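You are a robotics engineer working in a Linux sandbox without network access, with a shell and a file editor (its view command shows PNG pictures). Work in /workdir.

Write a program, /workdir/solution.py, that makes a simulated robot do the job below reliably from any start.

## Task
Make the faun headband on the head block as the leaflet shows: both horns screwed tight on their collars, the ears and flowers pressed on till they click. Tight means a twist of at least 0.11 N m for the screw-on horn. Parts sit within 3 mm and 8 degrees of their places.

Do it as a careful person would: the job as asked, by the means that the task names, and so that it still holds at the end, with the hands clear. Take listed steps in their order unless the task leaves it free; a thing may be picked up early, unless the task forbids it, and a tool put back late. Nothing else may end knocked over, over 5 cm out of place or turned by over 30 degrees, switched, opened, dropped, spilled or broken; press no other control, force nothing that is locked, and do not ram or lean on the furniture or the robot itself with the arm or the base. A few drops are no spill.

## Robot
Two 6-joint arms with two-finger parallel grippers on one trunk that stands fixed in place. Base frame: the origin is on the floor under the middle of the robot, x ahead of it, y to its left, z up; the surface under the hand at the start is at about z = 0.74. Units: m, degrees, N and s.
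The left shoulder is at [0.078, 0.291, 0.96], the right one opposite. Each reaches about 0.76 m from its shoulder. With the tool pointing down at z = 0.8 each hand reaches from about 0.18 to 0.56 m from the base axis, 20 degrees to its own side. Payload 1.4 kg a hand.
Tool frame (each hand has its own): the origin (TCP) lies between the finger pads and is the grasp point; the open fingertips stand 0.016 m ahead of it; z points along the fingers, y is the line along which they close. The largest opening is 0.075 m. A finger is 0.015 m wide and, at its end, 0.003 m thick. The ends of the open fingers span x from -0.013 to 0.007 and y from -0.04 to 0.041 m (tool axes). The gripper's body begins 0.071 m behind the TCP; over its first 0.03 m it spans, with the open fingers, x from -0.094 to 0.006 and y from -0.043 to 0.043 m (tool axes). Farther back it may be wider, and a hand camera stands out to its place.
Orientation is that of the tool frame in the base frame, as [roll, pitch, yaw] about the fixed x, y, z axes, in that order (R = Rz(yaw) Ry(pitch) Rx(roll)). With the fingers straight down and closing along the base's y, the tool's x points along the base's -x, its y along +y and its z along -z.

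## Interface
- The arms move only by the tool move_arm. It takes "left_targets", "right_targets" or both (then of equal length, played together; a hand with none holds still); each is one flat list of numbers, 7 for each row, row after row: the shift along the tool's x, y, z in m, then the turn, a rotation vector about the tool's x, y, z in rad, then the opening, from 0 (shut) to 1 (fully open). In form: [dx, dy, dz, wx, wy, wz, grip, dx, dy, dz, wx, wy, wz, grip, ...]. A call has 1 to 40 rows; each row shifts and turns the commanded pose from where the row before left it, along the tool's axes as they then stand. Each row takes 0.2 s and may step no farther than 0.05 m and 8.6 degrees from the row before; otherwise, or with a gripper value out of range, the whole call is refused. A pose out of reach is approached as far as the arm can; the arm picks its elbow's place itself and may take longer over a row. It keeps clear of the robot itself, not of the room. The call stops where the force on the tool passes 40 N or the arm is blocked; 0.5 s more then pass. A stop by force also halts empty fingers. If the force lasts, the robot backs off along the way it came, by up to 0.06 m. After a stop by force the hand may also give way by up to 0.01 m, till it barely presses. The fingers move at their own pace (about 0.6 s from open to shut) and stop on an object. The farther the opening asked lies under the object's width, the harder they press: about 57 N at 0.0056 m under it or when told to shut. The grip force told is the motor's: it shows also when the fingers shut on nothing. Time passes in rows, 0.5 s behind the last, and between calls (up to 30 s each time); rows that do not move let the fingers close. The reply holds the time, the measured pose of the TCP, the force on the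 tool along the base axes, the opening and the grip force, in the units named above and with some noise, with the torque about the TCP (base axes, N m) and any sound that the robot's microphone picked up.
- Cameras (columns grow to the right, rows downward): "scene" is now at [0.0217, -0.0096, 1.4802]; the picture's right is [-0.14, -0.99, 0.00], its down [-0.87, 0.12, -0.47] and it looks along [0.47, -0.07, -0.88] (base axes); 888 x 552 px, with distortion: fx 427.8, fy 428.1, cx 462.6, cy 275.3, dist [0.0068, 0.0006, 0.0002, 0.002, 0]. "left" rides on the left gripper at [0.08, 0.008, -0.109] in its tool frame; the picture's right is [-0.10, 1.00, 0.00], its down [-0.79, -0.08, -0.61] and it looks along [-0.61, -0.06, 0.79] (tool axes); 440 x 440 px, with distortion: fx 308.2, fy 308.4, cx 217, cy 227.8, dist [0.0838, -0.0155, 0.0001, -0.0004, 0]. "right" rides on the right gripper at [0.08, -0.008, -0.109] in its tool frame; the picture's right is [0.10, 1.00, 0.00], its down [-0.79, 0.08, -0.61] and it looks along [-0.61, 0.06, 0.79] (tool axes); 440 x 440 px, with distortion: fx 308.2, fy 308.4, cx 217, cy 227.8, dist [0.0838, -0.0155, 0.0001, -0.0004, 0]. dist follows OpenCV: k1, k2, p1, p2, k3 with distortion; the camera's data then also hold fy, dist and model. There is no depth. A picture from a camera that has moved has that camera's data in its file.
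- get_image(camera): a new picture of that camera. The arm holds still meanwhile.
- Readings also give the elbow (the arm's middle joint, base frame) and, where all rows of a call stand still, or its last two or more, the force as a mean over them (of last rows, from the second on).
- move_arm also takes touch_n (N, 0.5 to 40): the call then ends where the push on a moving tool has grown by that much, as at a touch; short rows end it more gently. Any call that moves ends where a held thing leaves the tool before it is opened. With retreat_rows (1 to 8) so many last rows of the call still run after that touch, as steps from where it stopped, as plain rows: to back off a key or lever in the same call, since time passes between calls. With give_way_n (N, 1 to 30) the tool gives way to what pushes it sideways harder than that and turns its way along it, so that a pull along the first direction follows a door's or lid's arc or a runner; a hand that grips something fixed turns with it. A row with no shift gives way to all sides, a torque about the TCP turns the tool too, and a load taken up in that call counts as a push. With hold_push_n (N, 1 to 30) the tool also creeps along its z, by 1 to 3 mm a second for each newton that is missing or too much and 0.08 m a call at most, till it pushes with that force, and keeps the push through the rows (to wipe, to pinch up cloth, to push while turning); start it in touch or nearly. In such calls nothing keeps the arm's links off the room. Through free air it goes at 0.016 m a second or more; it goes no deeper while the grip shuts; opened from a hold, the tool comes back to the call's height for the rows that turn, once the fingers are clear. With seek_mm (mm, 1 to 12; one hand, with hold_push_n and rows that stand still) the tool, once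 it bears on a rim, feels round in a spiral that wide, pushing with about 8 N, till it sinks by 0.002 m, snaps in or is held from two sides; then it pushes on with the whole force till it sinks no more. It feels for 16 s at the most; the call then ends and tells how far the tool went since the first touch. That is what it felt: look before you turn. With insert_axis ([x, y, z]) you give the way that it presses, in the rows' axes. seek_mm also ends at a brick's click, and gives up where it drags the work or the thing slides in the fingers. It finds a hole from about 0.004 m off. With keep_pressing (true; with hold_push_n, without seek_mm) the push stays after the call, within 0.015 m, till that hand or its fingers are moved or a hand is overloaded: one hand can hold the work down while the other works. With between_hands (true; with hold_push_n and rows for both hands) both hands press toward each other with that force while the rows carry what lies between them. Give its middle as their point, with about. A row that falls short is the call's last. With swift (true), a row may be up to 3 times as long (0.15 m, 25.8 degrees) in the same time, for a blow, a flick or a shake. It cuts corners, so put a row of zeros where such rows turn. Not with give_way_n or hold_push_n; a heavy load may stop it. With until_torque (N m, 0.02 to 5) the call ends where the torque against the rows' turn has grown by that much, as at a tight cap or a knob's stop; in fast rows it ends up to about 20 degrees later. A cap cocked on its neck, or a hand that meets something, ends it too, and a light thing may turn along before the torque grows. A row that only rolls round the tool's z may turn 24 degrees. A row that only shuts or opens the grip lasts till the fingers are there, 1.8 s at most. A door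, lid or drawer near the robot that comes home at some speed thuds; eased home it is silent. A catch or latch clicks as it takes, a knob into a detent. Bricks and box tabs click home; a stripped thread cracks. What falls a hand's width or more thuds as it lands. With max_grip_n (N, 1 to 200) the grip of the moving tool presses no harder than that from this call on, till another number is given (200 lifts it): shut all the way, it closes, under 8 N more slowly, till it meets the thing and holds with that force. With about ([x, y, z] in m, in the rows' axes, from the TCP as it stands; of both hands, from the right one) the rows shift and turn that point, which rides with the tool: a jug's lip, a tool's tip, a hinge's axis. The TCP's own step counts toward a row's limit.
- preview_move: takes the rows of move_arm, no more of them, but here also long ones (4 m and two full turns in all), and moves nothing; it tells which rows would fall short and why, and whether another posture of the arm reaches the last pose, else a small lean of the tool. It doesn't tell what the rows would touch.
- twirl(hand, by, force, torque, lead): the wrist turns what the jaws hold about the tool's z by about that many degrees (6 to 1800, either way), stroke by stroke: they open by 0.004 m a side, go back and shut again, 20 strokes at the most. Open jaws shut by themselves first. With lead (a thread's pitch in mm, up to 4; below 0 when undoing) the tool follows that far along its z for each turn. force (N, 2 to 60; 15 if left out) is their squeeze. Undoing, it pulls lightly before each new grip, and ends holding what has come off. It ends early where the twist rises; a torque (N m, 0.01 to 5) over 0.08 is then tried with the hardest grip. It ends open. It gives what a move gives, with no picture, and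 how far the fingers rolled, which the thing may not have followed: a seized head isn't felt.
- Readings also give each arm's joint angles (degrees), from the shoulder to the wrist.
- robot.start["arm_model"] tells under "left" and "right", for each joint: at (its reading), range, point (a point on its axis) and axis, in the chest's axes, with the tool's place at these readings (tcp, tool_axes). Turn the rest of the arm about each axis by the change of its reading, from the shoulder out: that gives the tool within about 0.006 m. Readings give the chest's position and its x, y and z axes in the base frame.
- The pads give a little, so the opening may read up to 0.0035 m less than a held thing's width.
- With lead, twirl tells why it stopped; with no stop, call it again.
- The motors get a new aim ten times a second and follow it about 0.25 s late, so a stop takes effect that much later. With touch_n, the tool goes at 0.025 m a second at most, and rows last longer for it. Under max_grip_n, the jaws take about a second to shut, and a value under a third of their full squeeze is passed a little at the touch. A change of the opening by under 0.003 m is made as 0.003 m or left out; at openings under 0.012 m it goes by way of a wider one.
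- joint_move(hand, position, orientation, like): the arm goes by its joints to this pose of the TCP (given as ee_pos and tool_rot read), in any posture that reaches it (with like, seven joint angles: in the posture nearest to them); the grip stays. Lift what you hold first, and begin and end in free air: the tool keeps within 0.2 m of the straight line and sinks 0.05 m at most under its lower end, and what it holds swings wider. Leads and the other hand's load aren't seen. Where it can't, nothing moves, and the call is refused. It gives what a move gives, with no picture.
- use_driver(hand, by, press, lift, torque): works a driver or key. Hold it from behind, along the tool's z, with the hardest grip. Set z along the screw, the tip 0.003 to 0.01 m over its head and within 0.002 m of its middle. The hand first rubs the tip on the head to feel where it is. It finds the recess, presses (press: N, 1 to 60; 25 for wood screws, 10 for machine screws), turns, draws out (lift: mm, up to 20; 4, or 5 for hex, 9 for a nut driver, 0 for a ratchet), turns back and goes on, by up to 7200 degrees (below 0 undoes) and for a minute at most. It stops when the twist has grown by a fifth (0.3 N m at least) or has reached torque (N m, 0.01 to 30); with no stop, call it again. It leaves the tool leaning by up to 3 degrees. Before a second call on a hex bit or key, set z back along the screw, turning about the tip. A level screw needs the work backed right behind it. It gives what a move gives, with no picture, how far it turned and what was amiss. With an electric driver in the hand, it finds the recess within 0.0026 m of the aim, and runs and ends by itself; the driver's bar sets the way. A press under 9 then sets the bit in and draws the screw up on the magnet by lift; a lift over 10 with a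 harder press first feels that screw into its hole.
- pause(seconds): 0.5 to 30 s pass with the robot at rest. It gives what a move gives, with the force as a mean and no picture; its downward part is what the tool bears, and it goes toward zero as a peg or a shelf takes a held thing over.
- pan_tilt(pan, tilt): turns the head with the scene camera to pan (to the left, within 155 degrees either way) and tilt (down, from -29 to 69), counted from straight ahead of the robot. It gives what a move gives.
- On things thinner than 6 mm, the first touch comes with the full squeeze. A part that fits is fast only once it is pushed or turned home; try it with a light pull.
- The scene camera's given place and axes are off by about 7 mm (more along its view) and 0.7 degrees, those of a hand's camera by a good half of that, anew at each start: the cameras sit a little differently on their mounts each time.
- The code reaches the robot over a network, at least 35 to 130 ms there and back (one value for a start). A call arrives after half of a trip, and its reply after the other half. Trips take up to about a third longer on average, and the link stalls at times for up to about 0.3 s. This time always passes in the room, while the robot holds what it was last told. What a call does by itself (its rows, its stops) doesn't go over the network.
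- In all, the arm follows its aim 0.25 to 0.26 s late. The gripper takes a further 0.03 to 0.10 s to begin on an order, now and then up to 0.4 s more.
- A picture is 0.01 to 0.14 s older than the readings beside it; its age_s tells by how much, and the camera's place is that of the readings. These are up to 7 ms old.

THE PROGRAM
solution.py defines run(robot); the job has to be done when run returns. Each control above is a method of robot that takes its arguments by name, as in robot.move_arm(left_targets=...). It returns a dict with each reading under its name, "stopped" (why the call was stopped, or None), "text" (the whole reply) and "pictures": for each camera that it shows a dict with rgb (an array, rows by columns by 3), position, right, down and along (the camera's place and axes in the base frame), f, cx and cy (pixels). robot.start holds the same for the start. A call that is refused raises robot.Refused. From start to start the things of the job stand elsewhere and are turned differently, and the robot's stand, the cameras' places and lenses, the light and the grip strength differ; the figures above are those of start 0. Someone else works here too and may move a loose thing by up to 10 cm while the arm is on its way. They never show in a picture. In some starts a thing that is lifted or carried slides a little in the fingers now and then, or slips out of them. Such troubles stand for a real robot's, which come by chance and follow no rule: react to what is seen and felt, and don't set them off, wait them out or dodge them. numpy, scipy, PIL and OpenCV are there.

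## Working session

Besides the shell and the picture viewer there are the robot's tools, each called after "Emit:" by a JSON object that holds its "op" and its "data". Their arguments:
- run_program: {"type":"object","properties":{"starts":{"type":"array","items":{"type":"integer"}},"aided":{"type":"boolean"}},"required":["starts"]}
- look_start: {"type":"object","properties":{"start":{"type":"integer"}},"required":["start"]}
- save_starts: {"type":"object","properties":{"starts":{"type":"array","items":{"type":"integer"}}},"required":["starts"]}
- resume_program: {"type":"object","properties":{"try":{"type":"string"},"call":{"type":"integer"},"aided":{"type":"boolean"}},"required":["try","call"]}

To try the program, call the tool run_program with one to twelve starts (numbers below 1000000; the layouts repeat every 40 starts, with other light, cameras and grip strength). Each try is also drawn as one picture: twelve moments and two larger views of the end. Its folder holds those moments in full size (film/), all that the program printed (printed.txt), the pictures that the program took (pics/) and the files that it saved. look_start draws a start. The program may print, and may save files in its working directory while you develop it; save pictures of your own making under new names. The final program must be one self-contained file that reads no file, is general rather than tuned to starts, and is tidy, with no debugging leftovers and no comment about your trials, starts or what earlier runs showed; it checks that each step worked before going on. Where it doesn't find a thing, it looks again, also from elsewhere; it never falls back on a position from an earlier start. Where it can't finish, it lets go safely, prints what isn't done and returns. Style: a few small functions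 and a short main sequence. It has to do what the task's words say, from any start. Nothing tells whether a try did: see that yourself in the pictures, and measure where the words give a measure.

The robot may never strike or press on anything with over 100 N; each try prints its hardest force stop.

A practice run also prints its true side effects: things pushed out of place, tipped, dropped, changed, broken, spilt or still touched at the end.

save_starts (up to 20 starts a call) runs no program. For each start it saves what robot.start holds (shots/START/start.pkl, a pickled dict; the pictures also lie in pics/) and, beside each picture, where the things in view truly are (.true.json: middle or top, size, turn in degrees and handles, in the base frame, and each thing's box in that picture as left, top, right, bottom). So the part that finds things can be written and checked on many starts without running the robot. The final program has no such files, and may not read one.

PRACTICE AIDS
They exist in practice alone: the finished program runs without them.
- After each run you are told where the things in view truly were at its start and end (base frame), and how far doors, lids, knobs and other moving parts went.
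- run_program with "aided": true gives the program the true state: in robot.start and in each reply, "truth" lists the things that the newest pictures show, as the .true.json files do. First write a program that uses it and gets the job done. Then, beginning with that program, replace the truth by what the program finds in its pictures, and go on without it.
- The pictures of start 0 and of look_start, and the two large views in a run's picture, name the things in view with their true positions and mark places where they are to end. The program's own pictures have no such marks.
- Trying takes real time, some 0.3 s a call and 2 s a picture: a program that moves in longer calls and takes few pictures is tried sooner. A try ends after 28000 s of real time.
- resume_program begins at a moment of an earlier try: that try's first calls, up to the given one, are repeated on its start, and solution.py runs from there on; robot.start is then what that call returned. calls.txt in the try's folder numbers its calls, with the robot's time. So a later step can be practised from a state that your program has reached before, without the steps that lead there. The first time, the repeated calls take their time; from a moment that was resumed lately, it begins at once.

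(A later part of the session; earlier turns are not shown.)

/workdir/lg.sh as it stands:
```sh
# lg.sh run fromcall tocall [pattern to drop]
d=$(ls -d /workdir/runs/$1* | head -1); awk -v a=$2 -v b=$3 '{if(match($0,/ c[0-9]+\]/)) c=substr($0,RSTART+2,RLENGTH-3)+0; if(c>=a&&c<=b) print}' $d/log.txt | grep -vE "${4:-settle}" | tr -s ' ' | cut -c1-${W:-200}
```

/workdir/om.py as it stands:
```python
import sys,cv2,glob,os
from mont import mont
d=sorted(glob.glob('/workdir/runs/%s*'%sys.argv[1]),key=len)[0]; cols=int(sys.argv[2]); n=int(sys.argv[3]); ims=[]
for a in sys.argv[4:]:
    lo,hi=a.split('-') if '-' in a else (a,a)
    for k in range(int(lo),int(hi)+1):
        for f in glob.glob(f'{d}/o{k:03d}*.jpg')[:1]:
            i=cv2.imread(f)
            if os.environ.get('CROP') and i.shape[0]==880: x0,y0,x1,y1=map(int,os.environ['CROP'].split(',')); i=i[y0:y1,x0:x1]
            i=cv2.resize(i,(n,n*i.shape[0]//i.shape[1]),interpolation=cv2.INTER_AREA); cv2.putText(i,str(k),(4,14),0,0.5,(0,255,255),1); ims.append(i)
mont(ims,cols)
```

View /workdir/start0/pics/000_scene.png

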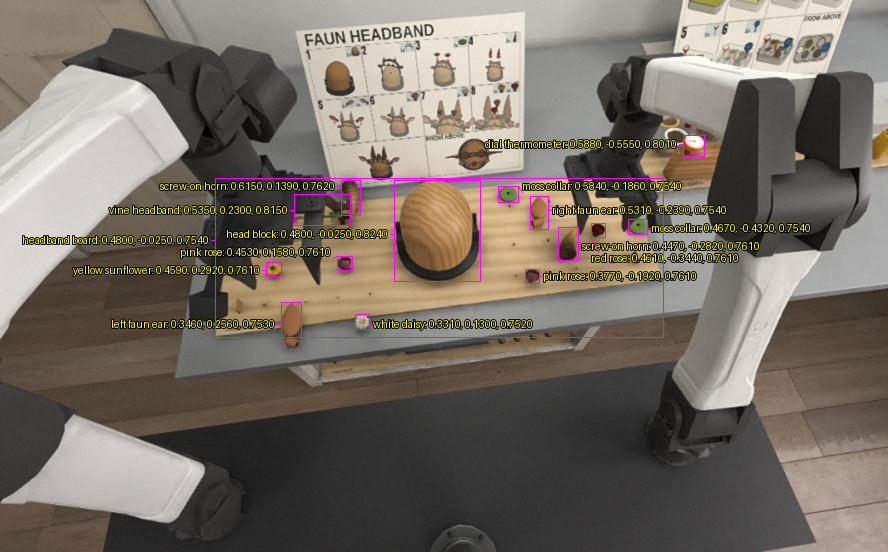

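```bash
cd /workdir && W=170 sh lg.sh 021_start0 223 300 "   off" | head -70; python om.py 021_start0 4 400 72-83
```

```text
[ 460.1 c223] pic89 right fix [-0.1 0. 0.1 0.1 0.3 0.3] head:0.92 headband:0.83 Rcollar:0.91 Rhorn:0.89
[ 460.1 c223] LOWER right horn None [ 0.1 0.5 0.1 -0.2 -0.3 6.6] band [ 0.5 -0.2 -0.4 -0.1 -0.3 0.1] head [-0.1 -0.4 0.1]
[ 473.2 c225] twist -0.01 [-1.4, -0.9, -1.9]
[ 476.1 c228] pic90 left fix [ 0. 0. 0. 0. -0. 0.] 
[ 476.1 c229] pic91 right fix [ 0.4 -0.3 0.3 -2.2 -1.3 1. ] head:1.00 headband:0.77 Rcollar:0.58 Lcollar:0.85 Rhorn:0.93
[ 476.1 c229] CONFIRM right horn None [ 1.5 0.8 -88.8 -0.2 0. 6.4] band [ 0.9 0.1 -0.4 -0.1 -0.1 -0.2] head [-0. -0.4 0.2]
[ 487.6 c232] pic92 right fix [ 0. 0. 0. 0.8 -0.4 -0.4] head:0.94 headband:0.77 Rcollar:0.87 Lcollar:0.53 Rhorn:0.93
[ 490.3 c234] pic93 right fix [-0.2 -0. 0.3 0.2 0.9 1.1] head:0.95 headband:0.84 Rcollar:0.88 Lcollar:0.64 Rhorn:0.83
[ 493.7 c236] settle right True 2 [ 0.13 -0.76 0.94] [0.8 0.1 0.1]
[ 495.7 c237] fingers right (0, 10) -> 32.0 13.6
[ 504.7 c238] twist 0.05 [2.7, 6.9, 0.3]
[ 511.3 c241] pic94 right fix [-0.1 0. 0.1 0.5 0.4 0.5] head:0.91 headband:0.78 Rcollar:0.98 Lcollar:1.00 Rhorn:0.67
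[ 511.3 c241] TURN_OF right horn 143.33 [ -0.1 -0.2 126.7 -0.3 0.3 5.7] band [ 0. -0.2 -0.1 -0.2 -0.2 -0.1] head [ 0.1 -0.3 0.1]
[ 513.7 c242] settle right True 1 [-0.05 -1.15 0.04] [-0.1 -0.1 -0.1]
[ 516.3 c243] fingers right (0, 10) -> 32.3 11.4
[ 524.0 c244] twist 0.07 [0.6, -3.3, 0.3]
[ 530.7 c247] pic95 right fix [-0. 0. 0. 0.2 0.2 0.3] head:0.97 headband:0.82 Rcollar:0.96 Lcollar:0.66 Rhorn:0.78
[ 530.7 c247] TURN_OF right horn 68.49 [ 0.5 -0.8 58.2 -0.8 1. 5.5] band [ 0.1 -0.2 -0. -0.4 -0.4 -0.1] head [ 0.1 -0.3 0.1]
[ 533.1 c248] settle right True 1 [ 0.19 -0.93 -0.2 ] [ 0.6 0.4 -0.2]
[ 535.0 c249] fingers right (0, 10) -> 32.2 10.2
[ 542.1 c250] twist 0.02 [0.8, 5.4, -0.1]
[ 548.6 c253] pic96 right fix [ 0.1 0.1 0. 0.6 -0.2 -0.5] head:0.95 headband:0.81 Rcollar:0.94 Lcollar:0.74 Rhorn:0.39
[ 548.6 c253] PRINT right horn: it is not on its stud ['screw', 'turn_of']
[ 556.0 c258] pic97 right fix [-0.1 0. 0. 0.3 0.2 0.6] head:0.92 headband:0.87 Rcollar:0.91 Lcollar:0.83 Rhorn:0.62
[ 558.8 c260] pic98 right fix [-0. 0. 0. 0.2 0.1 0.1] head:0.99 headband:0.80 Rcollar:0.93 Lcollar:1.00 Rhorn:0.41
[ 562.4 c262] settle right True 2 [ 0.28 0.17 -0.36] [ 0.3 -0.1 -0.2]
[ 564.1 c263] fingers right (0, 10) -> 32.2 12.5
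[ 571.2 c264] twist 0.08 [-0.6, -4.7, -0.9]
[ 577.8 c267] pic99 right fix [ 0. 0. 0. 0.2 -0. -0.3] head:0.97 headband:0.84 Rcollar:0.61 Lcollar:0.91 Rhorn:0.37
[ 577.8 c267] PRINT right horn: it is not on its stud ['screw', 'turn_of']
[ 584.4 c272] pic100 right fix [-0. 0. -0. 0.2 0. 0.3] head:0.89 headband:0.86 Rcollar:0.80 Lcollar:0.89 Rhorn:0.43
[ 587.3 c274] pic101 right fix [-0.1 -0. 0.1 0.5 0.4 0.5] head:0.95 headband:0.78 Rcollar:0.68 Lcollar:1.00 Rhorn:0.37
[ 591.0 c276] settle right True 2 [ 1.12 -1.04 0.17] [ 0.2 -0.4 0.1]
[ 592.9 c277] fingers right (0, 10) -> 32.3 12.5
[ 601.1 c278] twist 0.02 [0.8, -0.9, 0.1]
[ 607.7 c281] pic102 right fix [-0. 0. 0.1 0.5 0.2 0.1] head:0.93 headband:0.81 Rcollar:0.79 Lcollar:1.00 Rhorn:0.75
[ 607.7 c281] TURN_OF right horn 6.89 [ 0.6 -0.5 55.3 -0.5 0.9 5.2] band [ 0.1 -0.2 -0.1 -0.8 -0.2 -0. ] head [-0. -0.1 -0. ]
[ 613.1 c284] settle right False 3 [ 0.83 -0.2 1.62] [ 1.1 -0.6 -0.1]
[ 615.1 c285] fingers right (0, 10) -> 31.8 13.4
[ 622.1 c286] twist 0.06 [1.4, 0.1, 0.6]
[ 628.9 c289] pic103 right fix [ 0.1 0. -0. 0.4 -0.3 -0.6] head:0.93 headband:0.81 Rcollar:0.92 Lcollar:0.95 Rhorn:0.34
[ 628.9 c289] PRINT right horn: it is not on its stud ['screw', 'turn_of']
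[ 635.7 c294] pic104 right fix [-0. 0. 0. 0.4 0.1 0.2] head:0.90 headband:0.84 Rcollar:0.96 Lcollar:0.89 Rhorn:0.38
[ 638.8 c296] pic105 right fix [-0.1 -0. 0.1 -0.1 0.3 0.4] head:0.97 headband:0.78 Rcollar:0.95 Lcollar:1.00 Rhorn:0.34
[ 642.5 c298] settle right True 2 [-0.87 -1.1 0.1 ] [ 0.2 0.5 -0.1]
[ 644.3 c299] fingers right (0, 10) -> 31.8 12.0
[ 651.7 c300] twist 0.02 [1.6, 7.9, 0.4]
```

View /workdir/v/m.png

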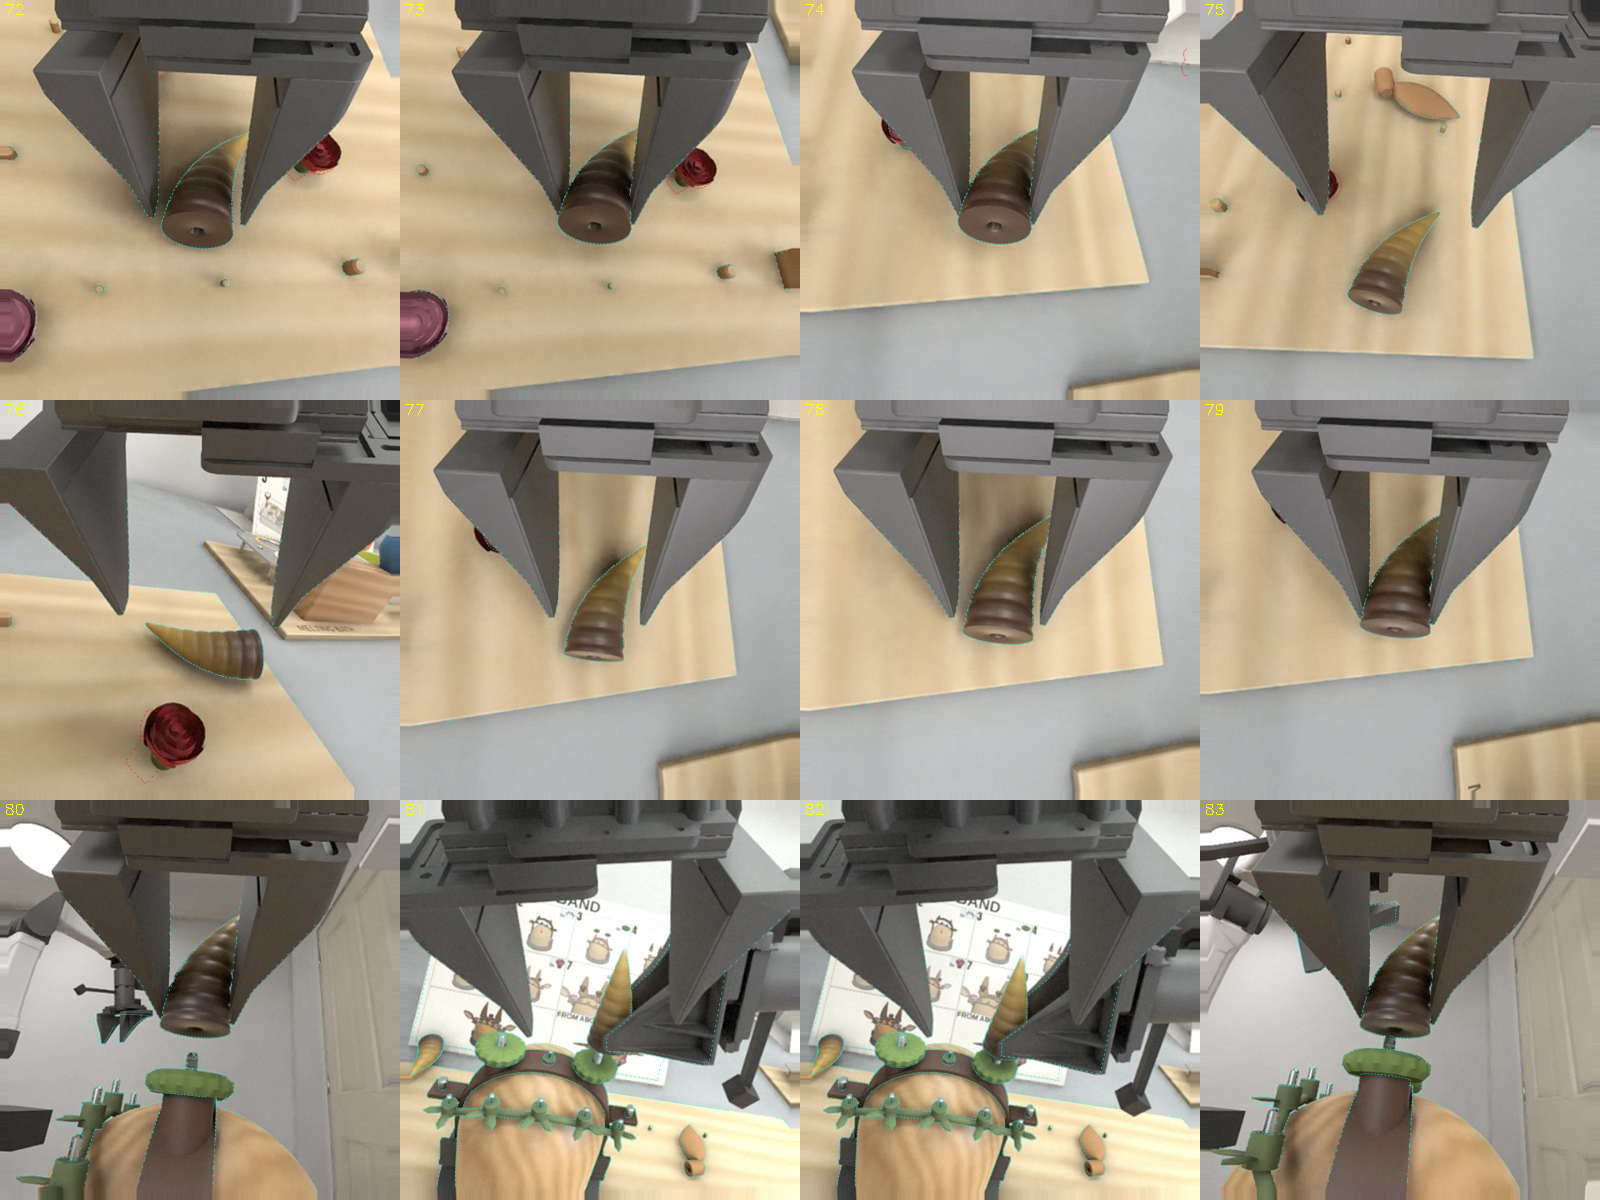

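```bash
cd /workdir && python om.py 021_start0 4 400 91-102
```

```text
(no output)
```

View /workdir/v/m.png

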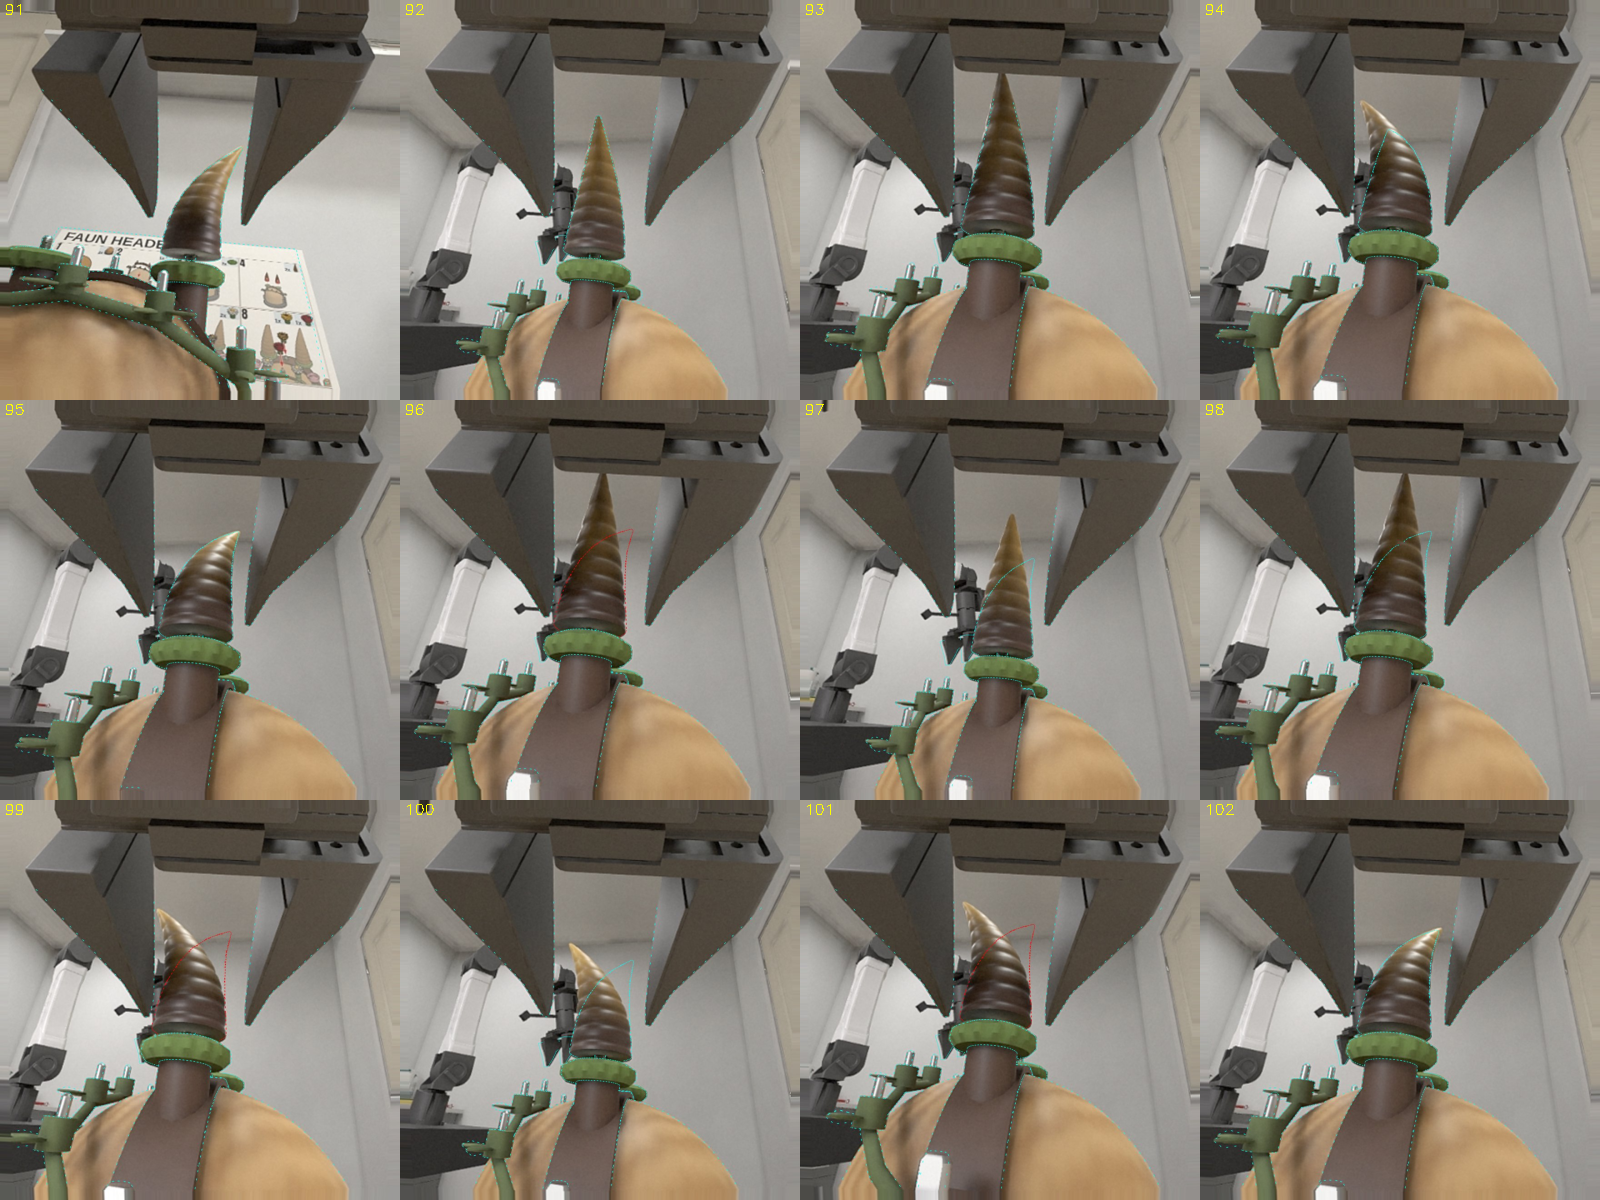

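```bash
cd /workdir && ls runs/021_start0/ | grep -v "^o[0-9]"; ls runs/021_start0/pics | head -5;  ls runs/021_start0/pics | wc -l; for s in 1 13 14; do echo == $s; grep -h "TEXT\|REFUSED" runs/021_start$s/log.txt | cut -c1-330 | head -14; done
```

```text
calls.txt
ck126.pkl
ck167.pkl
ck46.pkl
ck88.pkl
film.png
log.txt
printed.txt
solution.py
tones.pkl
0
== 1
== 13
[ 182.9 c67]   TEXT move_arm None ['right hand out of reach, approached as far as the arm can: row 27 (row 27: the arm would meet the other arm; short by 0.014 m and 3.0 degrees)']
[ 237.3 c107]   TEXT move_arm None ['left hand out of reach, approached as far as the arm can: row 15 (row 15: the arm would meet the other arm; short by 0.014 m and 1.0 degrees)']
[ 237.3 c108] REFUSED joint_move it found no way there; nothing moved
[ 241.2 c112]   TEXT move_arm None ['left hand out of reach, approached as far as the arm can: row 1 (row 1: the arm would meet the other arm; short by 0.016 m and 1.0 degrees)']
[ 241.2 c113] REFUSED joint_move it found no way there; nothing moved
== 14
[ 106.8 c38]   TEXT move_arm None ["right hand out of reach, approached as far as the arm can: row 11 (row 11: the arm would meet the robot's body; short by 0.024 m and 4.0 degrees)"]
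[ 308.0 c129]   TEXT move_arm None ["left hand out of reach, approached as far as the arm can: row 3 (row 3: the arm would meet the robot's body; short by 0.007 m and 1.0 degrees)"]
[ 309.9 c132]   TEXT move_arm None ["left hand out of reach, approached as far as the arm can: row 1 (row 1: the arm would meet the robot's body; short by 0.018 m and 2.0 degrees)"]
[ 311.7 c134]   TEXT move_arm None ["left hand out of reach, approached as far as the arm can: row 1 (row 1: the arm would meet the robot's body; short by 0.021 m and 2.0 degrees)"]
[ 313.3 c136]   TEXT move_arm None ["left hand out of reach, approached as far as the arm can: row 1 (row 1: the arm would meet the robot's body; short by 0.024 m and 2.0 degrees)"]
[ 314.9 c138]   TEXT move_arm None ["left hand out of reach, approached as far as the arm can: row 1 (row 1: the arm would meet the robot's body; short by 0.027 m and 3.0 degrees)"]
[ 316.5 c140]   TEXT move_arm None ["left hand out of reach, approached as far as the arm can: row 1 (row 1: the arm would meet the robot's body; short by 0.028 m and 3.0 degrees)"]
[1770.2 c730]   TEXT move_arm stopped in row 4 (right hand): the torque grew by the amount asked; the commanded pose is now the measured one ['stopped in row 4 (right hand): the torque grew by the amount asked; the commanded pose is now the measured one']
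[2323.5 c920]   TEXT move_arm stopped in row 7 (left hand): the held thing left the tool; the commanded pose is now the measured one ['stopped in row 7 (left hand): the held thing left the tool; the commanded pose is now the measured one']ls: cannot access 'runs/021_start0/pics': No such file or directory
ls: cannot access 'runs/021_start0/pics': No such file or directory
```

```bash
cd /workdir && W=175 sh lg.sh 021_start14 0 2000 "settle|   off|fingers| pic|twist|TEXT" | head -120
```

```text
[ 16.3 c8] adopt [('headband', 425.0, 233.0, 816.0, 1)] missing ['left collar', 'right collar', 'left horn', 'right horn', 'left ear', 'right ear', 'left pink rose', 'right pi
[ 16.3 c8] adopt [('right collar', 348.0, -302.0, 759.0, 15), ('left collar', 235.0, -241.0, 757.0, 11), ('right horn', 353.0, -414.0, 761.0, 101), ('left horn', 420.0, -244.0
[ 130.0 c47] CHECKPOINT survey
[ 139.3 c51] adopt [('headband', 450.0, 223.0, 815.0, 0)] missing [] top 0.74
[ 139.3 c51] PLAN headband left w6 [ 0.7 0.12 -0.71] seat 0
[ 161.8 c60] GRABBED headband left [ 0.2 -0.5 0.2 0.8 0.2 -0.7]
[ 161.8 c60] PLAN headband left w6 [ 0.69 0.12 -0.71] seat 0
[ 186.3 c73] LOWER headband None [ 0.1 0.1 -0.1 0.4 -1.1 0.3] band [ 0.1 0.1 -0.1 0.4 -1.1 0.3] head [-0.1 -0.1 0.1]
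[ 190.7 c77] CONFIRM headband None [ 0. 0.1 -0. 0.2 -1.2 0.3] band [ 0. 0.1 -0. 0.2 -1.2 0.3] head [-0.2 -0.1 0.2]
[ 190.7 c77] CHECKPOINT headband cpu 51
[ 206.7 c82] adopt [('right collar', 368.0, -310.0, 754.0, 1)] missing [] top 0.93
[ 206.7 c82] PLAN right collar right w40 [ 0.25 -0.07 -0.97] seat 75
[ 231.0 c95] GRABBED right collar right [-0.8 -0.5 0.8 0.4 0.2 -2.1]
[ 231.0 c95] PLAN right collar right w40 [ 0.24 -0.06 -0.97] seat 75
[ 262.5 c113] LOWER right collar None [ 0.5 -0.5 75.1 -1.2 -0.6 1.1] band [ 0.3 0.1 -0. -0.1 -0.3 -0.3] head [-0.1 -0.2 0.2]
[ 267.2 c117] CONFIRM right collar None [ 0.5 -0.2 75.5 -1.1 -0.6 0.9] band [ 0.3 0.1 -0.1 -0.2 -0.3 -0.3] head [ 0. -0.2 0.2]
[ 267.2 c117] CHECKPOINT right collar cpu 72
[ 285.4 c123] adopt [('left collar', 255.0, -249.0, 750.0, 25)] missing [] top 0.93
[ 285.4 c123] PLAN left collar left w40 [ 0.68 0.18 -0.71] seat -90
[ 340.5 c149] adopt [('left collar', 240.0, -256.0, 749.0, 18)] missing [] top 0.88
[ 340.5 c149] PLAN left collar right w40 [ 0.35 -0.35 -0.87] seat 15
[ 358.7 c158] GRABBED left collar right [-0.4 -2.5 1. 0.4 -0.7 -2.7]
[ 358.7 c158] PLAN left collar right w40 [ 0.31 -0.35 -0.88] seat 150
[ 413.7 c189] LOWER left collar None [ -0.2 3.2 150.1 0.5 -0.3 1.3] band [ 0.8 -0.3 -0.1 0.2 -0.5 -0.6] head [ 0.1 -0.1 0.1]
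[ 418.2 c193] CONFIRM left collar None [ 0.4 3.7 150.9 0.9 -0.5 1.1] band [ 0.2 -0.3 0.2 0.2 -0.4 -0.7] head [-0.2 -0.1 -0.1]
[ 418.2 c193] CHECKPOINT left collar cpu 102
[ 437.4 c199] adopt [('right horn', 369.0, -424.0, 758.0, 97)] missing [] top 0.68
[ 437.4 c199] PLAN right horn right w32 [ 0. 0.97 -0.26] table | right w32 [ 0. 0.97 -0.26] seat 0
[ 465.6 c208] GRABBED right horn right [-0.3 0.6 2. 0.1 -0.4 0.1]
[ 465.6 c208] PLAN right horn right w32 [ 0.04 0.97 -0.25] table | right w32 [ 0. 0.97 -0.26] seat 0
[ 498.5 c218] adopt [('right horn', 376.0, -331.0, 758.0, 93)] missing [] top 0.6
[ 498.5 c218] PLAN right horn right w32 [ 0.25 0.93 -0.26] seat 0
[ 518.1 c228] GRABBED right horn right [-4.1 0.7 0.4 -0.6 -1.6 -0. ]
[ 518.1 c228] PLAN right horn right w32 [ 0.26 0.95 -0.19] seat 0
[ 546.9 c242] LOWER right horn None [-0.9 0.6 -0.4 0.2 0.3 6.9] band [ 0.7 -0.1 0.1 0.2 -0.1 -0.2] head [-0. -0.2 -0.2]
[ 564.4 c248] CONFIRM right horn None [ -0.1 -0. -87.8 1. -0.7 6.7] band [ 0.4 -0.1 -0.1 0. 0.5 -0.3] head [-0. -0.4 -0.3]
[ 599.3 c258] TURN_OF right horn 124.33 [ -0. -0.6 143.5 -0.4 0.6 5.8] band [ 0. -0.1 0.1 -0.4 0.3 -0.2] head [ 0.2 -0.4 -0.4]
[ 618.6 c265] TURN_OF right horn 92.99 [ 0.9 -0.5 50.5 -1. 0.9 5.7] band [ 0.3 -0.2 0.1 -0.7 0.2 -0.2] head [ 0.3 -0.5 -0.4]
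[ 635.5 c271] PRINT right horn: it is not on its stud ['screw', 'turn_of']
[ 662.1 c284] PRINT right horn: it is not on its stud ['screw', 'turn_of']
[ 689.7 c297] TURN_OF right horn 9.35 [ 0.2 -1. 41.2 -0.8 1.5 5.2] band [ 0.4 -0.3 -0.2 -1.2 0.1 -0.2] head [ 0.7 -0.4 -0.1]
[ 710.3 c305] PRINT right horn: it is not on its stud ['screw', 'turn_of']
[ 739.8 c320] PRINT right horn: it is not on its stud ['screw', 'turn_of']
[ 767.9 c334] TURN_OF right horn 6.35 [-0.4 -1.3 34.8 -0.6 1.5 4.8] band [ 0.5 -0.2 -0.8 -1.4 -0.2 -0.2] head [ 1.3 -0.2 0.1]
[ 788.1 c342] PRINT right horn: it is not on its stud ['screw', 'turn_of']
[ 818.6 c357] PRINT right horn: it is not on its stud ['screw', 'turn_of']
[ 849.8 c372] TURN_OF right horn 9.33 [-0.3 -0.9 20.5 -0.8 1.4 4.5] band [ 0.5 -0.3 -1.3 -1.4 -0. -0.2] head [ 1.7 -0.3 0.3]
[ 872.1 c380] PRINT right horn: it is not on its stud ['screw', 'turn_of']
[ 903.3 c395] PRINT right horn: it is not on its stud ['screw', 'turn_of']
[ 933.8 c410] TURN_OF right horn 58.24 [ -0.1 -0.5 -37.7 -0.4 0.7 4.2] band [ 0.5 -0.2 -1.6 -1.5 -0. -0.1] head [ 2. -0.3 0.6]
[ 955.4 c418] TURN_OF right horn 141.85 [ -0.4 -0.6 -179.6 -0.2 0.5 3.7] band [ 0.3 -0.1 -1.6 -1.4 0. -0.1] head [ 2.1 -0.2 0.6]
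[ 976.2 c426] TURN_OF right horn 117.8 [ 0.5 -0.2 62.6 -1. 1. 3.1] band [ 0.5 -0.2 -1.6 -1.5 0.2 -0.2] head [ 2.1 -0. 0.7]
[ 997.1 c434] TURN_OF right horn 10.85 [ 1. -0.8 51.8 -1.2 1.1 2.7] band [ 0.6 -0.3 -1.8 -1.6 0.1 -0.2] head [ 2.3 -0. 0.7]
[1020.0 c442] TURN_OF right horn 1.25 [-0.1 -0.4 50.5 -0.2 0.4 2.6] band [ 0.6 -0.3 -2. -1.7 0.1 -0.2] head [ 2.3 -0.1 0.6]
[1041.3 c450] TURN_OF right horn 2.17 [-0. -0.6 48.4 -0.4 0.5 2.4] band [ 0.7 -0.3 -2. -1.7 0. -0.2] head [ 2.4 -0.1 0.5]
[1062.5 c458] TURN_OF right horn 1.4 [-0.3 -0.7 47. -0.2 0.5 2.3] band [ 0.6 -0.3 -2.1 -1.6 0.1 -0.2] head [2.4 0. 0.5]
[1083.2 c465] TURN_OF right horn -1.23 [-0.5 -0.6 48.2 0. 0.3 2.2] band [ 0.5 -0.3 -2.2 -1.5 0.3 -0.2] head [ 2.3 -0. 0.6]
[1104.3 c473] TURN_OF right horn 1.19 [-0.1 -0.8 47. -0.4 0.6 2. ] band [ 0.5 -0.3 -2.2 -1.4 0.2 -0.3] head [2.4 0.1 0.6]
[1125.5 c481] TURN_OF right horn 0.85 [-0.2 -0.7 46.1 -0.4 0.5 2. ] band [ 0.5 -0.3 -2.2 -1.4 0.1 -0.3] head [ 2.4 -0. 0.6]
[1147.4 c489] TURN_OF right horn 1.28 [-0.3 -0.7 44.9 -0.5 0.5 1.9] band [ 0.7 -0.3 -2.3 -1.5 0. -0.3] head [ 2.4 -0.1 0.6]
[1168.0 c497] TURN_OF right horn 3.82 [-0.1 -0.7 41. -0.6 0.7 1.8] band [ 0.6 -0.3 -2.3 -1.5 0. -0.2] head [ 2.5 -0.1 0.7]
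[1189.3 c505] TURN_OF right horn -0.74 [-0.5 -0.5 41.8 -0.2 0.2 1.7] band [ 0.5 -0.3 -2.3 -1.5 0.1 -0.2] head [ 2.5 -0. 0.7]
[1211.6 c513] TURN_OF right horn 0.51 [-0.4 -0.3 41.3 -0.1 0.2 1.7] band [ 0.5 -0.3 -2.4 -1.6 0.2 -0.2] head [ 2.5 -0. 0.8]
[1232.7 c521] TURN_OF right horn 1.23 [-0.2 -0.5 40. -0.4 0.4 1.6] band [ 0.5 -0.3 -2.4 -1.5 0.3 -0.1] head [ 2.5 -0. 0.8]
[1254.4 c529] TURN_OF right horn 1.16 [-0.1 -0.4 38.9 -0.6 0.3 1.6] band [ 0.6 -0.3 -2.4 -1.5 0.1 -0.2] head [2.6 0.1 0.9]
[1275.7 c537] TURN_OF right horn 28.72 [-0.8 -0.9 10.2 -0.7 1.5 1.6] band [ 0.4 -0.3 -2.5 -1.5 0.2 -0.2] head [2.6 0. 0.9]
[1297.3 c545] TURN_OF right horn 9.41 [-0.8 -0.4 0.7 -0.4 0.9 1.5] band [ 0.4 -0.3 -2.6 -1.5 0.2 -0.1] head [ 2.7 -0. 0.9]
[1318.3 c553] TURN_OF right horn 5.84 [-0.4 -0.1 -5.1 -0.5 0.7 1.1] band [ 0.5 -0.3 -2.7 -1.5 0.2 -0.2] head [ 2.7 -0.2 0.8]
[1339.1 c561] TURN_OF right horn 4.38 [ 0.1 0.3 -9.5 -0.5 -0.3 0.6] band [ 0.6 -0.3 -2.8 -1.6 0.2 -0.3] head [ 2.8 -0.3 0.8]
[1360.7 c569] TURN_OF right horn -0.2 [ 0.1 0. -9.3 -0.5 -0.1 0.2] band [ 0.5 -0.3 -2.7 -1.7 0.4 -0.2] head [ 2.7 -0.2 0.8]
[1381.7 c577] TURN_OF right horn -0.35 [-0.1 -0.1 -8.9 -0.3 0.2 -0.1] band [ 0.4 -0.3 -2.7 -1.6 0.3 -0.2] head [ 2.8 -0.2 0.8]
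[1402.0 c585] TURN_OF right horn 0.74 [-0.1 -0.2 -9.7 -0.3 -0.1 -0.3] band [ 0.5 -0.2 -2.7 -1.6 0.4 -0.3] head [ 2.7 -0.2 0.8]
[1422.5 c593] TURN_OF right horn 0.11 [-0. -0.1 -9.8 -0.4 -0.1 -0.6] band [ 0.4 -0.3 -2.7 -1.6 0.4 -0.2] head [ 2.7 -0.3 0.8]
[1442.4 c601] TURN_OF right horn 0.56 [ 0.1 0. -10.3 -0.3 -0.2 -0.8] band [ 0.3 -0.3 -2.8 -1.6 0.4 -0.1] head [ 2.8 -0.3 0.9]
[1463.2 c609] TURN_OF right horn -0.31 [ -0.2 -0.1 -10. -0.2 -0.2 -1. ] band [ 0.4 -0.3 -2.9 -1.6 0.2 -0.1] head [ 2.9 -0.3 0.9]
[1466.3 c612] CONFIRM right horn None [-0.6 0. -9.2 -0.3 -0.1 -1.6] band [ 0.3 -0.3 -2.7 -1.6 0.4 -0.1] head [ 3. -0.5 0.9]
[1489.2 c621] TURN_OF right horn 2.36 [ -0.1 -0.2 -10.6 -0.3 -0.2 -1.6] band [ 0.4 -0.4 -2.9 -1.7 0.3 -0.1] head [ 3. -0.6 1. ]
[1509.3 c629] TURN_OF right horn 1.69 [ -0. -0. -12.3 -0.3 -0.5 -1.7] band [ 0.5 -0.3 -2.9 -1.7 0.3 -0.1] head [ 2.9 -0.5 1.1]
[1529.8 c637] TURN_OF right horn -0.41 [ -0. -0.3 -11.9 -0.6 0. -1.7] band [ 0.6 -0.4 -2.9 -1.7 0.2 -0.1] head [ 2.9 -0.4 1.2]
[1550.2 c645] TURN_OF right horn 0.02 [ -0.2 -0.1 -11.9 -0.2 -0.3 -1.7] band [ 0.4 -0.3 -3. -1.7 0.2 -0.1] head [ 3.1 -0.4 1.2]
[1570.5 c653] TURN_OF right horn -0.68 [ -0.1 -0.2 -11.2 -0.4 -0.1 -1.7] band [ 0.4 -0.4 -3. -1.6 0.1 -0.1] head [ 3. -0.4 1.2]
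[1590.8 c661] TURN_OF right horn 1.14 [ -0. 0.1 -12.4 -0.4 -0.7 -1.8] band [ 0.5 -0.3 -3.1 -1.7 0.2 -0.2] head [ 3.1 -0.5 1.2]
[1612.2 c669] TURN_OF right horn -0.0 [ 0. -0.1 -12.4 -0.4 -0. -1.8] band [ 0.4 -0.3 -3.2 -1.7 0.1 -0.1] head [ 3.1 -0.5 1.2]
[1632.7 c677] TURN_OF right horn -1.67 [ -0.1 -0.1 -10.7 -0.3 -0.2 -1.7] band [ 0.3 -0.4 -3.3 -1.5 0.1 -0.1] head [ 3.1 -0.5 1.2]
[1653.2 c685] TURN_OF right horn 1.48 [ 0. -0.3 -12.2 -0.6 0.2 -1.7] band [ 0.5 -0.3 -3.3 -1.5 0. -0.1] head [ 3.2 -0.6 1.2]
[1676.9 c693] TURN_OF right horn -0.83 [ -0.1 -0.2 -11.4 -0.5 -0. -1.6] band [ 0.6 -0.3 -3.4 -1.6 -0.1 -0.2] head [ 3.3 -0.6 1.2]
[1698.2 c701] TURN_OF right horn -1.0 [ -0.5 -0. -10.4 -0.5 -0.2 -1.6] band [ 0.6 -0.3 -3.5 -1.6 -0.1 -0.2] head [ 3.4 -0.6 1.3]
[1719.1 c709] TURN_OF right horn -0.15 [ -0.2 0. -10.2 -0.5 -0.2 -1.4] band [ 0.5 -0.4 -3.5 -1.6 -0.2 -0.2] head [ 3.4 -0.7 1.2]
[1740.4 c717] TURN_OF right horn -0.3 [-0.3 -0.2 -9.9 -0.1 0.1 -1.5] band [ 0. -0.2 -3.5 -1.5 -0.1 -0.1] head [ 3.4 -0.5 1.3]
[1761.5 c725] TURN_OF right horn 0.78 [ -0. -0.4 -10.7 -0.4 0.3 -1.5] band [ 0.2 -0.2 -3.6 -1.4 -0.1 -0.1] head [ 3.4 -0.5 1.3]
[1774.0 c734] TURN_OF right horn -0.48 [ -0.1 -0.2 -10.2 -0.5 0. -1.5] band [ 0.4 -0.3 -3.6 -1.5 -0. -0.1] head [ 3.5 -0.7 1.3]
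[1794.8 c742] TURN_OF right horn 1.21 [ -0.1 0.2 -11.4 -0.2 -0.7 -1.6] band [ 0.5 -0.3 -3.6 -1.6 -0.1 -0.2] head [ 3.4 -0.9 1.3]
[1815.1 c750] TURN_OF right horn -1.28 [ -0.3 -0. -10.1 -0.3 -0.2 -1.6] band [ 0.4 -0.3 -3.7 -1.6 -0. -0.1] head [ 3.5 -0.9 1.4]
[1835.4 c758] TURN_OF right horn -0.09 [ -0.3 -0. -10. -0.2 -0.1 -1.5] band [ 0.4 -0.4 -3.8 -1.5 -0.1 -0.1] head [ 3.5 -0.9 1.4]
[1856.1 c766] TURN_OF right horn 1.83 [ -0. 0.2 -11.9 -0.3 -0.7 -1.7] band [ 0.5 -0.4 -3.8 -1.6 -0. -0.1] head [ 3.5 -0.9 1.4]
[1876.8 c774] TURN_OF right horn -1.53 [ -0.3 -0.2 -10.3 -0.4 -0.1 -1.7] band [ 0.5 -0.4 -3.8 -1.7 -0.1 -0.2] head [ 3.7 -1. 1.4]
[1898.5 c782] TURN_OF right horn -0.03 [ -0.3 0.1 -10.3 -0.3 -0.2 -1.7] band [ 0.5 -0.4 -3.9 -1.6 -0.1 -0.1] head [ 3.6 -1. 1.4]
[1919.1 c790] TURN_OF right horn 0.18 [ -0.4 -0.2 -10.5 -0.2 -0. -1.6] band [ 0.4 -0.4 -4.1 -1.7 -0.2 -0.1] head [ 3.8 -1.1 1.4]
[1939.6 c798] TURN_OF right horn 0.04 [ -0.2 -0.2 -10.5 -0.4 0. -1.6] band [ 0.5 -0.3 -4.1 -1.7 -0.2 -0.2] head [ 3.9 -1.1 1.4]
[1960.7 c806] TURN_OF right horn 0.95 [ -0.1 0.1 -11.5 -0.3 -0.3 -1.7] band [ 0.4 -0.4 -4.2 -1.7 -0.3 -0.2] head [ 4. -1.2 1.5]
[1982.0 c814] TURN_OF right horn -0.93 [ -0.3 -0.2 -10.6 -0.3 -0. -1.7] band [ 0.5 -0.4 -4.2 -1.6 -0.3 -0.2] head [ 3.9 -1.2 1.5]
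[2002.6 c822] TURN_OF right horn 0.57 [ -0.3 -0.1 -11.1 -0.3 0. -1.8] band [ 0.4 -0.4 -4.3 -1.6 -0.3 -0.2] head [ 4. -1.2 1.6]
[2005.5 c825] CONFIRM right horn None [ -0.9 -0.5 -11. -0.5 0.5 -2.1] band [ 0.4 -0.3 -4.3 -1.8 -0.3 -0.2] head [ 4.2 -1.2 1.5]
[2033.3 c837] TURN_OF right horn 1.67 [ -0.5 -0. -12.3 -0.2 0. -2. ] band [ 0.6 -0.2 -4.2 -1.7 0.1 -0.2] head [ 4. -1.6 1.5]
[2054.4 c845] TURN_OF right horn -1.43 [ -0.4 -0.2 -10.8 -0. -0.1 -1.9] band [ 0.2 -0.1 -4.2 -1.7 0. -0.1] head [ 4.2 -1.8 1.5]
[2079.3 c853] TURN_OF right horn 1.94 [ -0.4 0. -12.8 -0.4 0.1 -1.9] band [ 0.4 -0.1 -4. -1.7 0. -0.2] head [ 4. -1.8 1.5]
[2083.1 c856] CONFIRM right horn None [ -0.8 -0.6 -14. -0.8 0.8 -2.4] band [ 0.7 -0.1 -4. -1.9 -0. -0.3] head [ 4. -1.9 1.4]
[2083.1 c856] CHECKPOINT right horn cpu 253
[2095.2 c861] adopt [('left horn', 437.0, -256.0, 757.0, 96)] missing [] top 0.64
[2095.2 c861] PLAN left horn right w32 [ 0.22 0.84 -0.5 ] air | left w23 [ 0.03 -0.57 -0.82] air | right w32 [ 0.84 0.48 -0.26] seat 0
[2136.1 c874] GRABBED left horn right [-1.5 -5.1 -2.2 0.2 -3.4 -1.9]
[2136.1 c874] PLAN left horn right w32 [ 0.15 0.86 -0.49] air | left w23 [ 0.03 -0.57 -0.82] air | right w32 [ 0.84 0.48 -0.26] seat 0
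[2169.8 c878] PLAN left horn left w23 [-0.31 -0.04 -0.95] table | right w32 [ 0.22 0.13 -0.97] seat 0
[2216.2 c892] GRABBED left horn left [ 0.2 -1.1 -1.6 0.3 -0. 1. ]
[2216.2 c892] PLAN left horn left w23 [-0.33 -0.05 -0.94] table | right w32 [ 0.22 0.13 -0.97] seat 0
[2255.5 c902] adopt [] missing ['left horn'] top 0.11
[2255.5 c902] PRINT left horn: it is not where it was ['inspect']
[2265.3 c904] adopt [] missing ['left horn'] top 0
[2265.3 c904] adopt [('left horn', 317.0, 138.0, 761.0, 106)] missing [] top 0.8
[2283.5 c908] adopt [('left horn', 320.0, 138.0, 759.0, 112)] missing [] top 0.67
```

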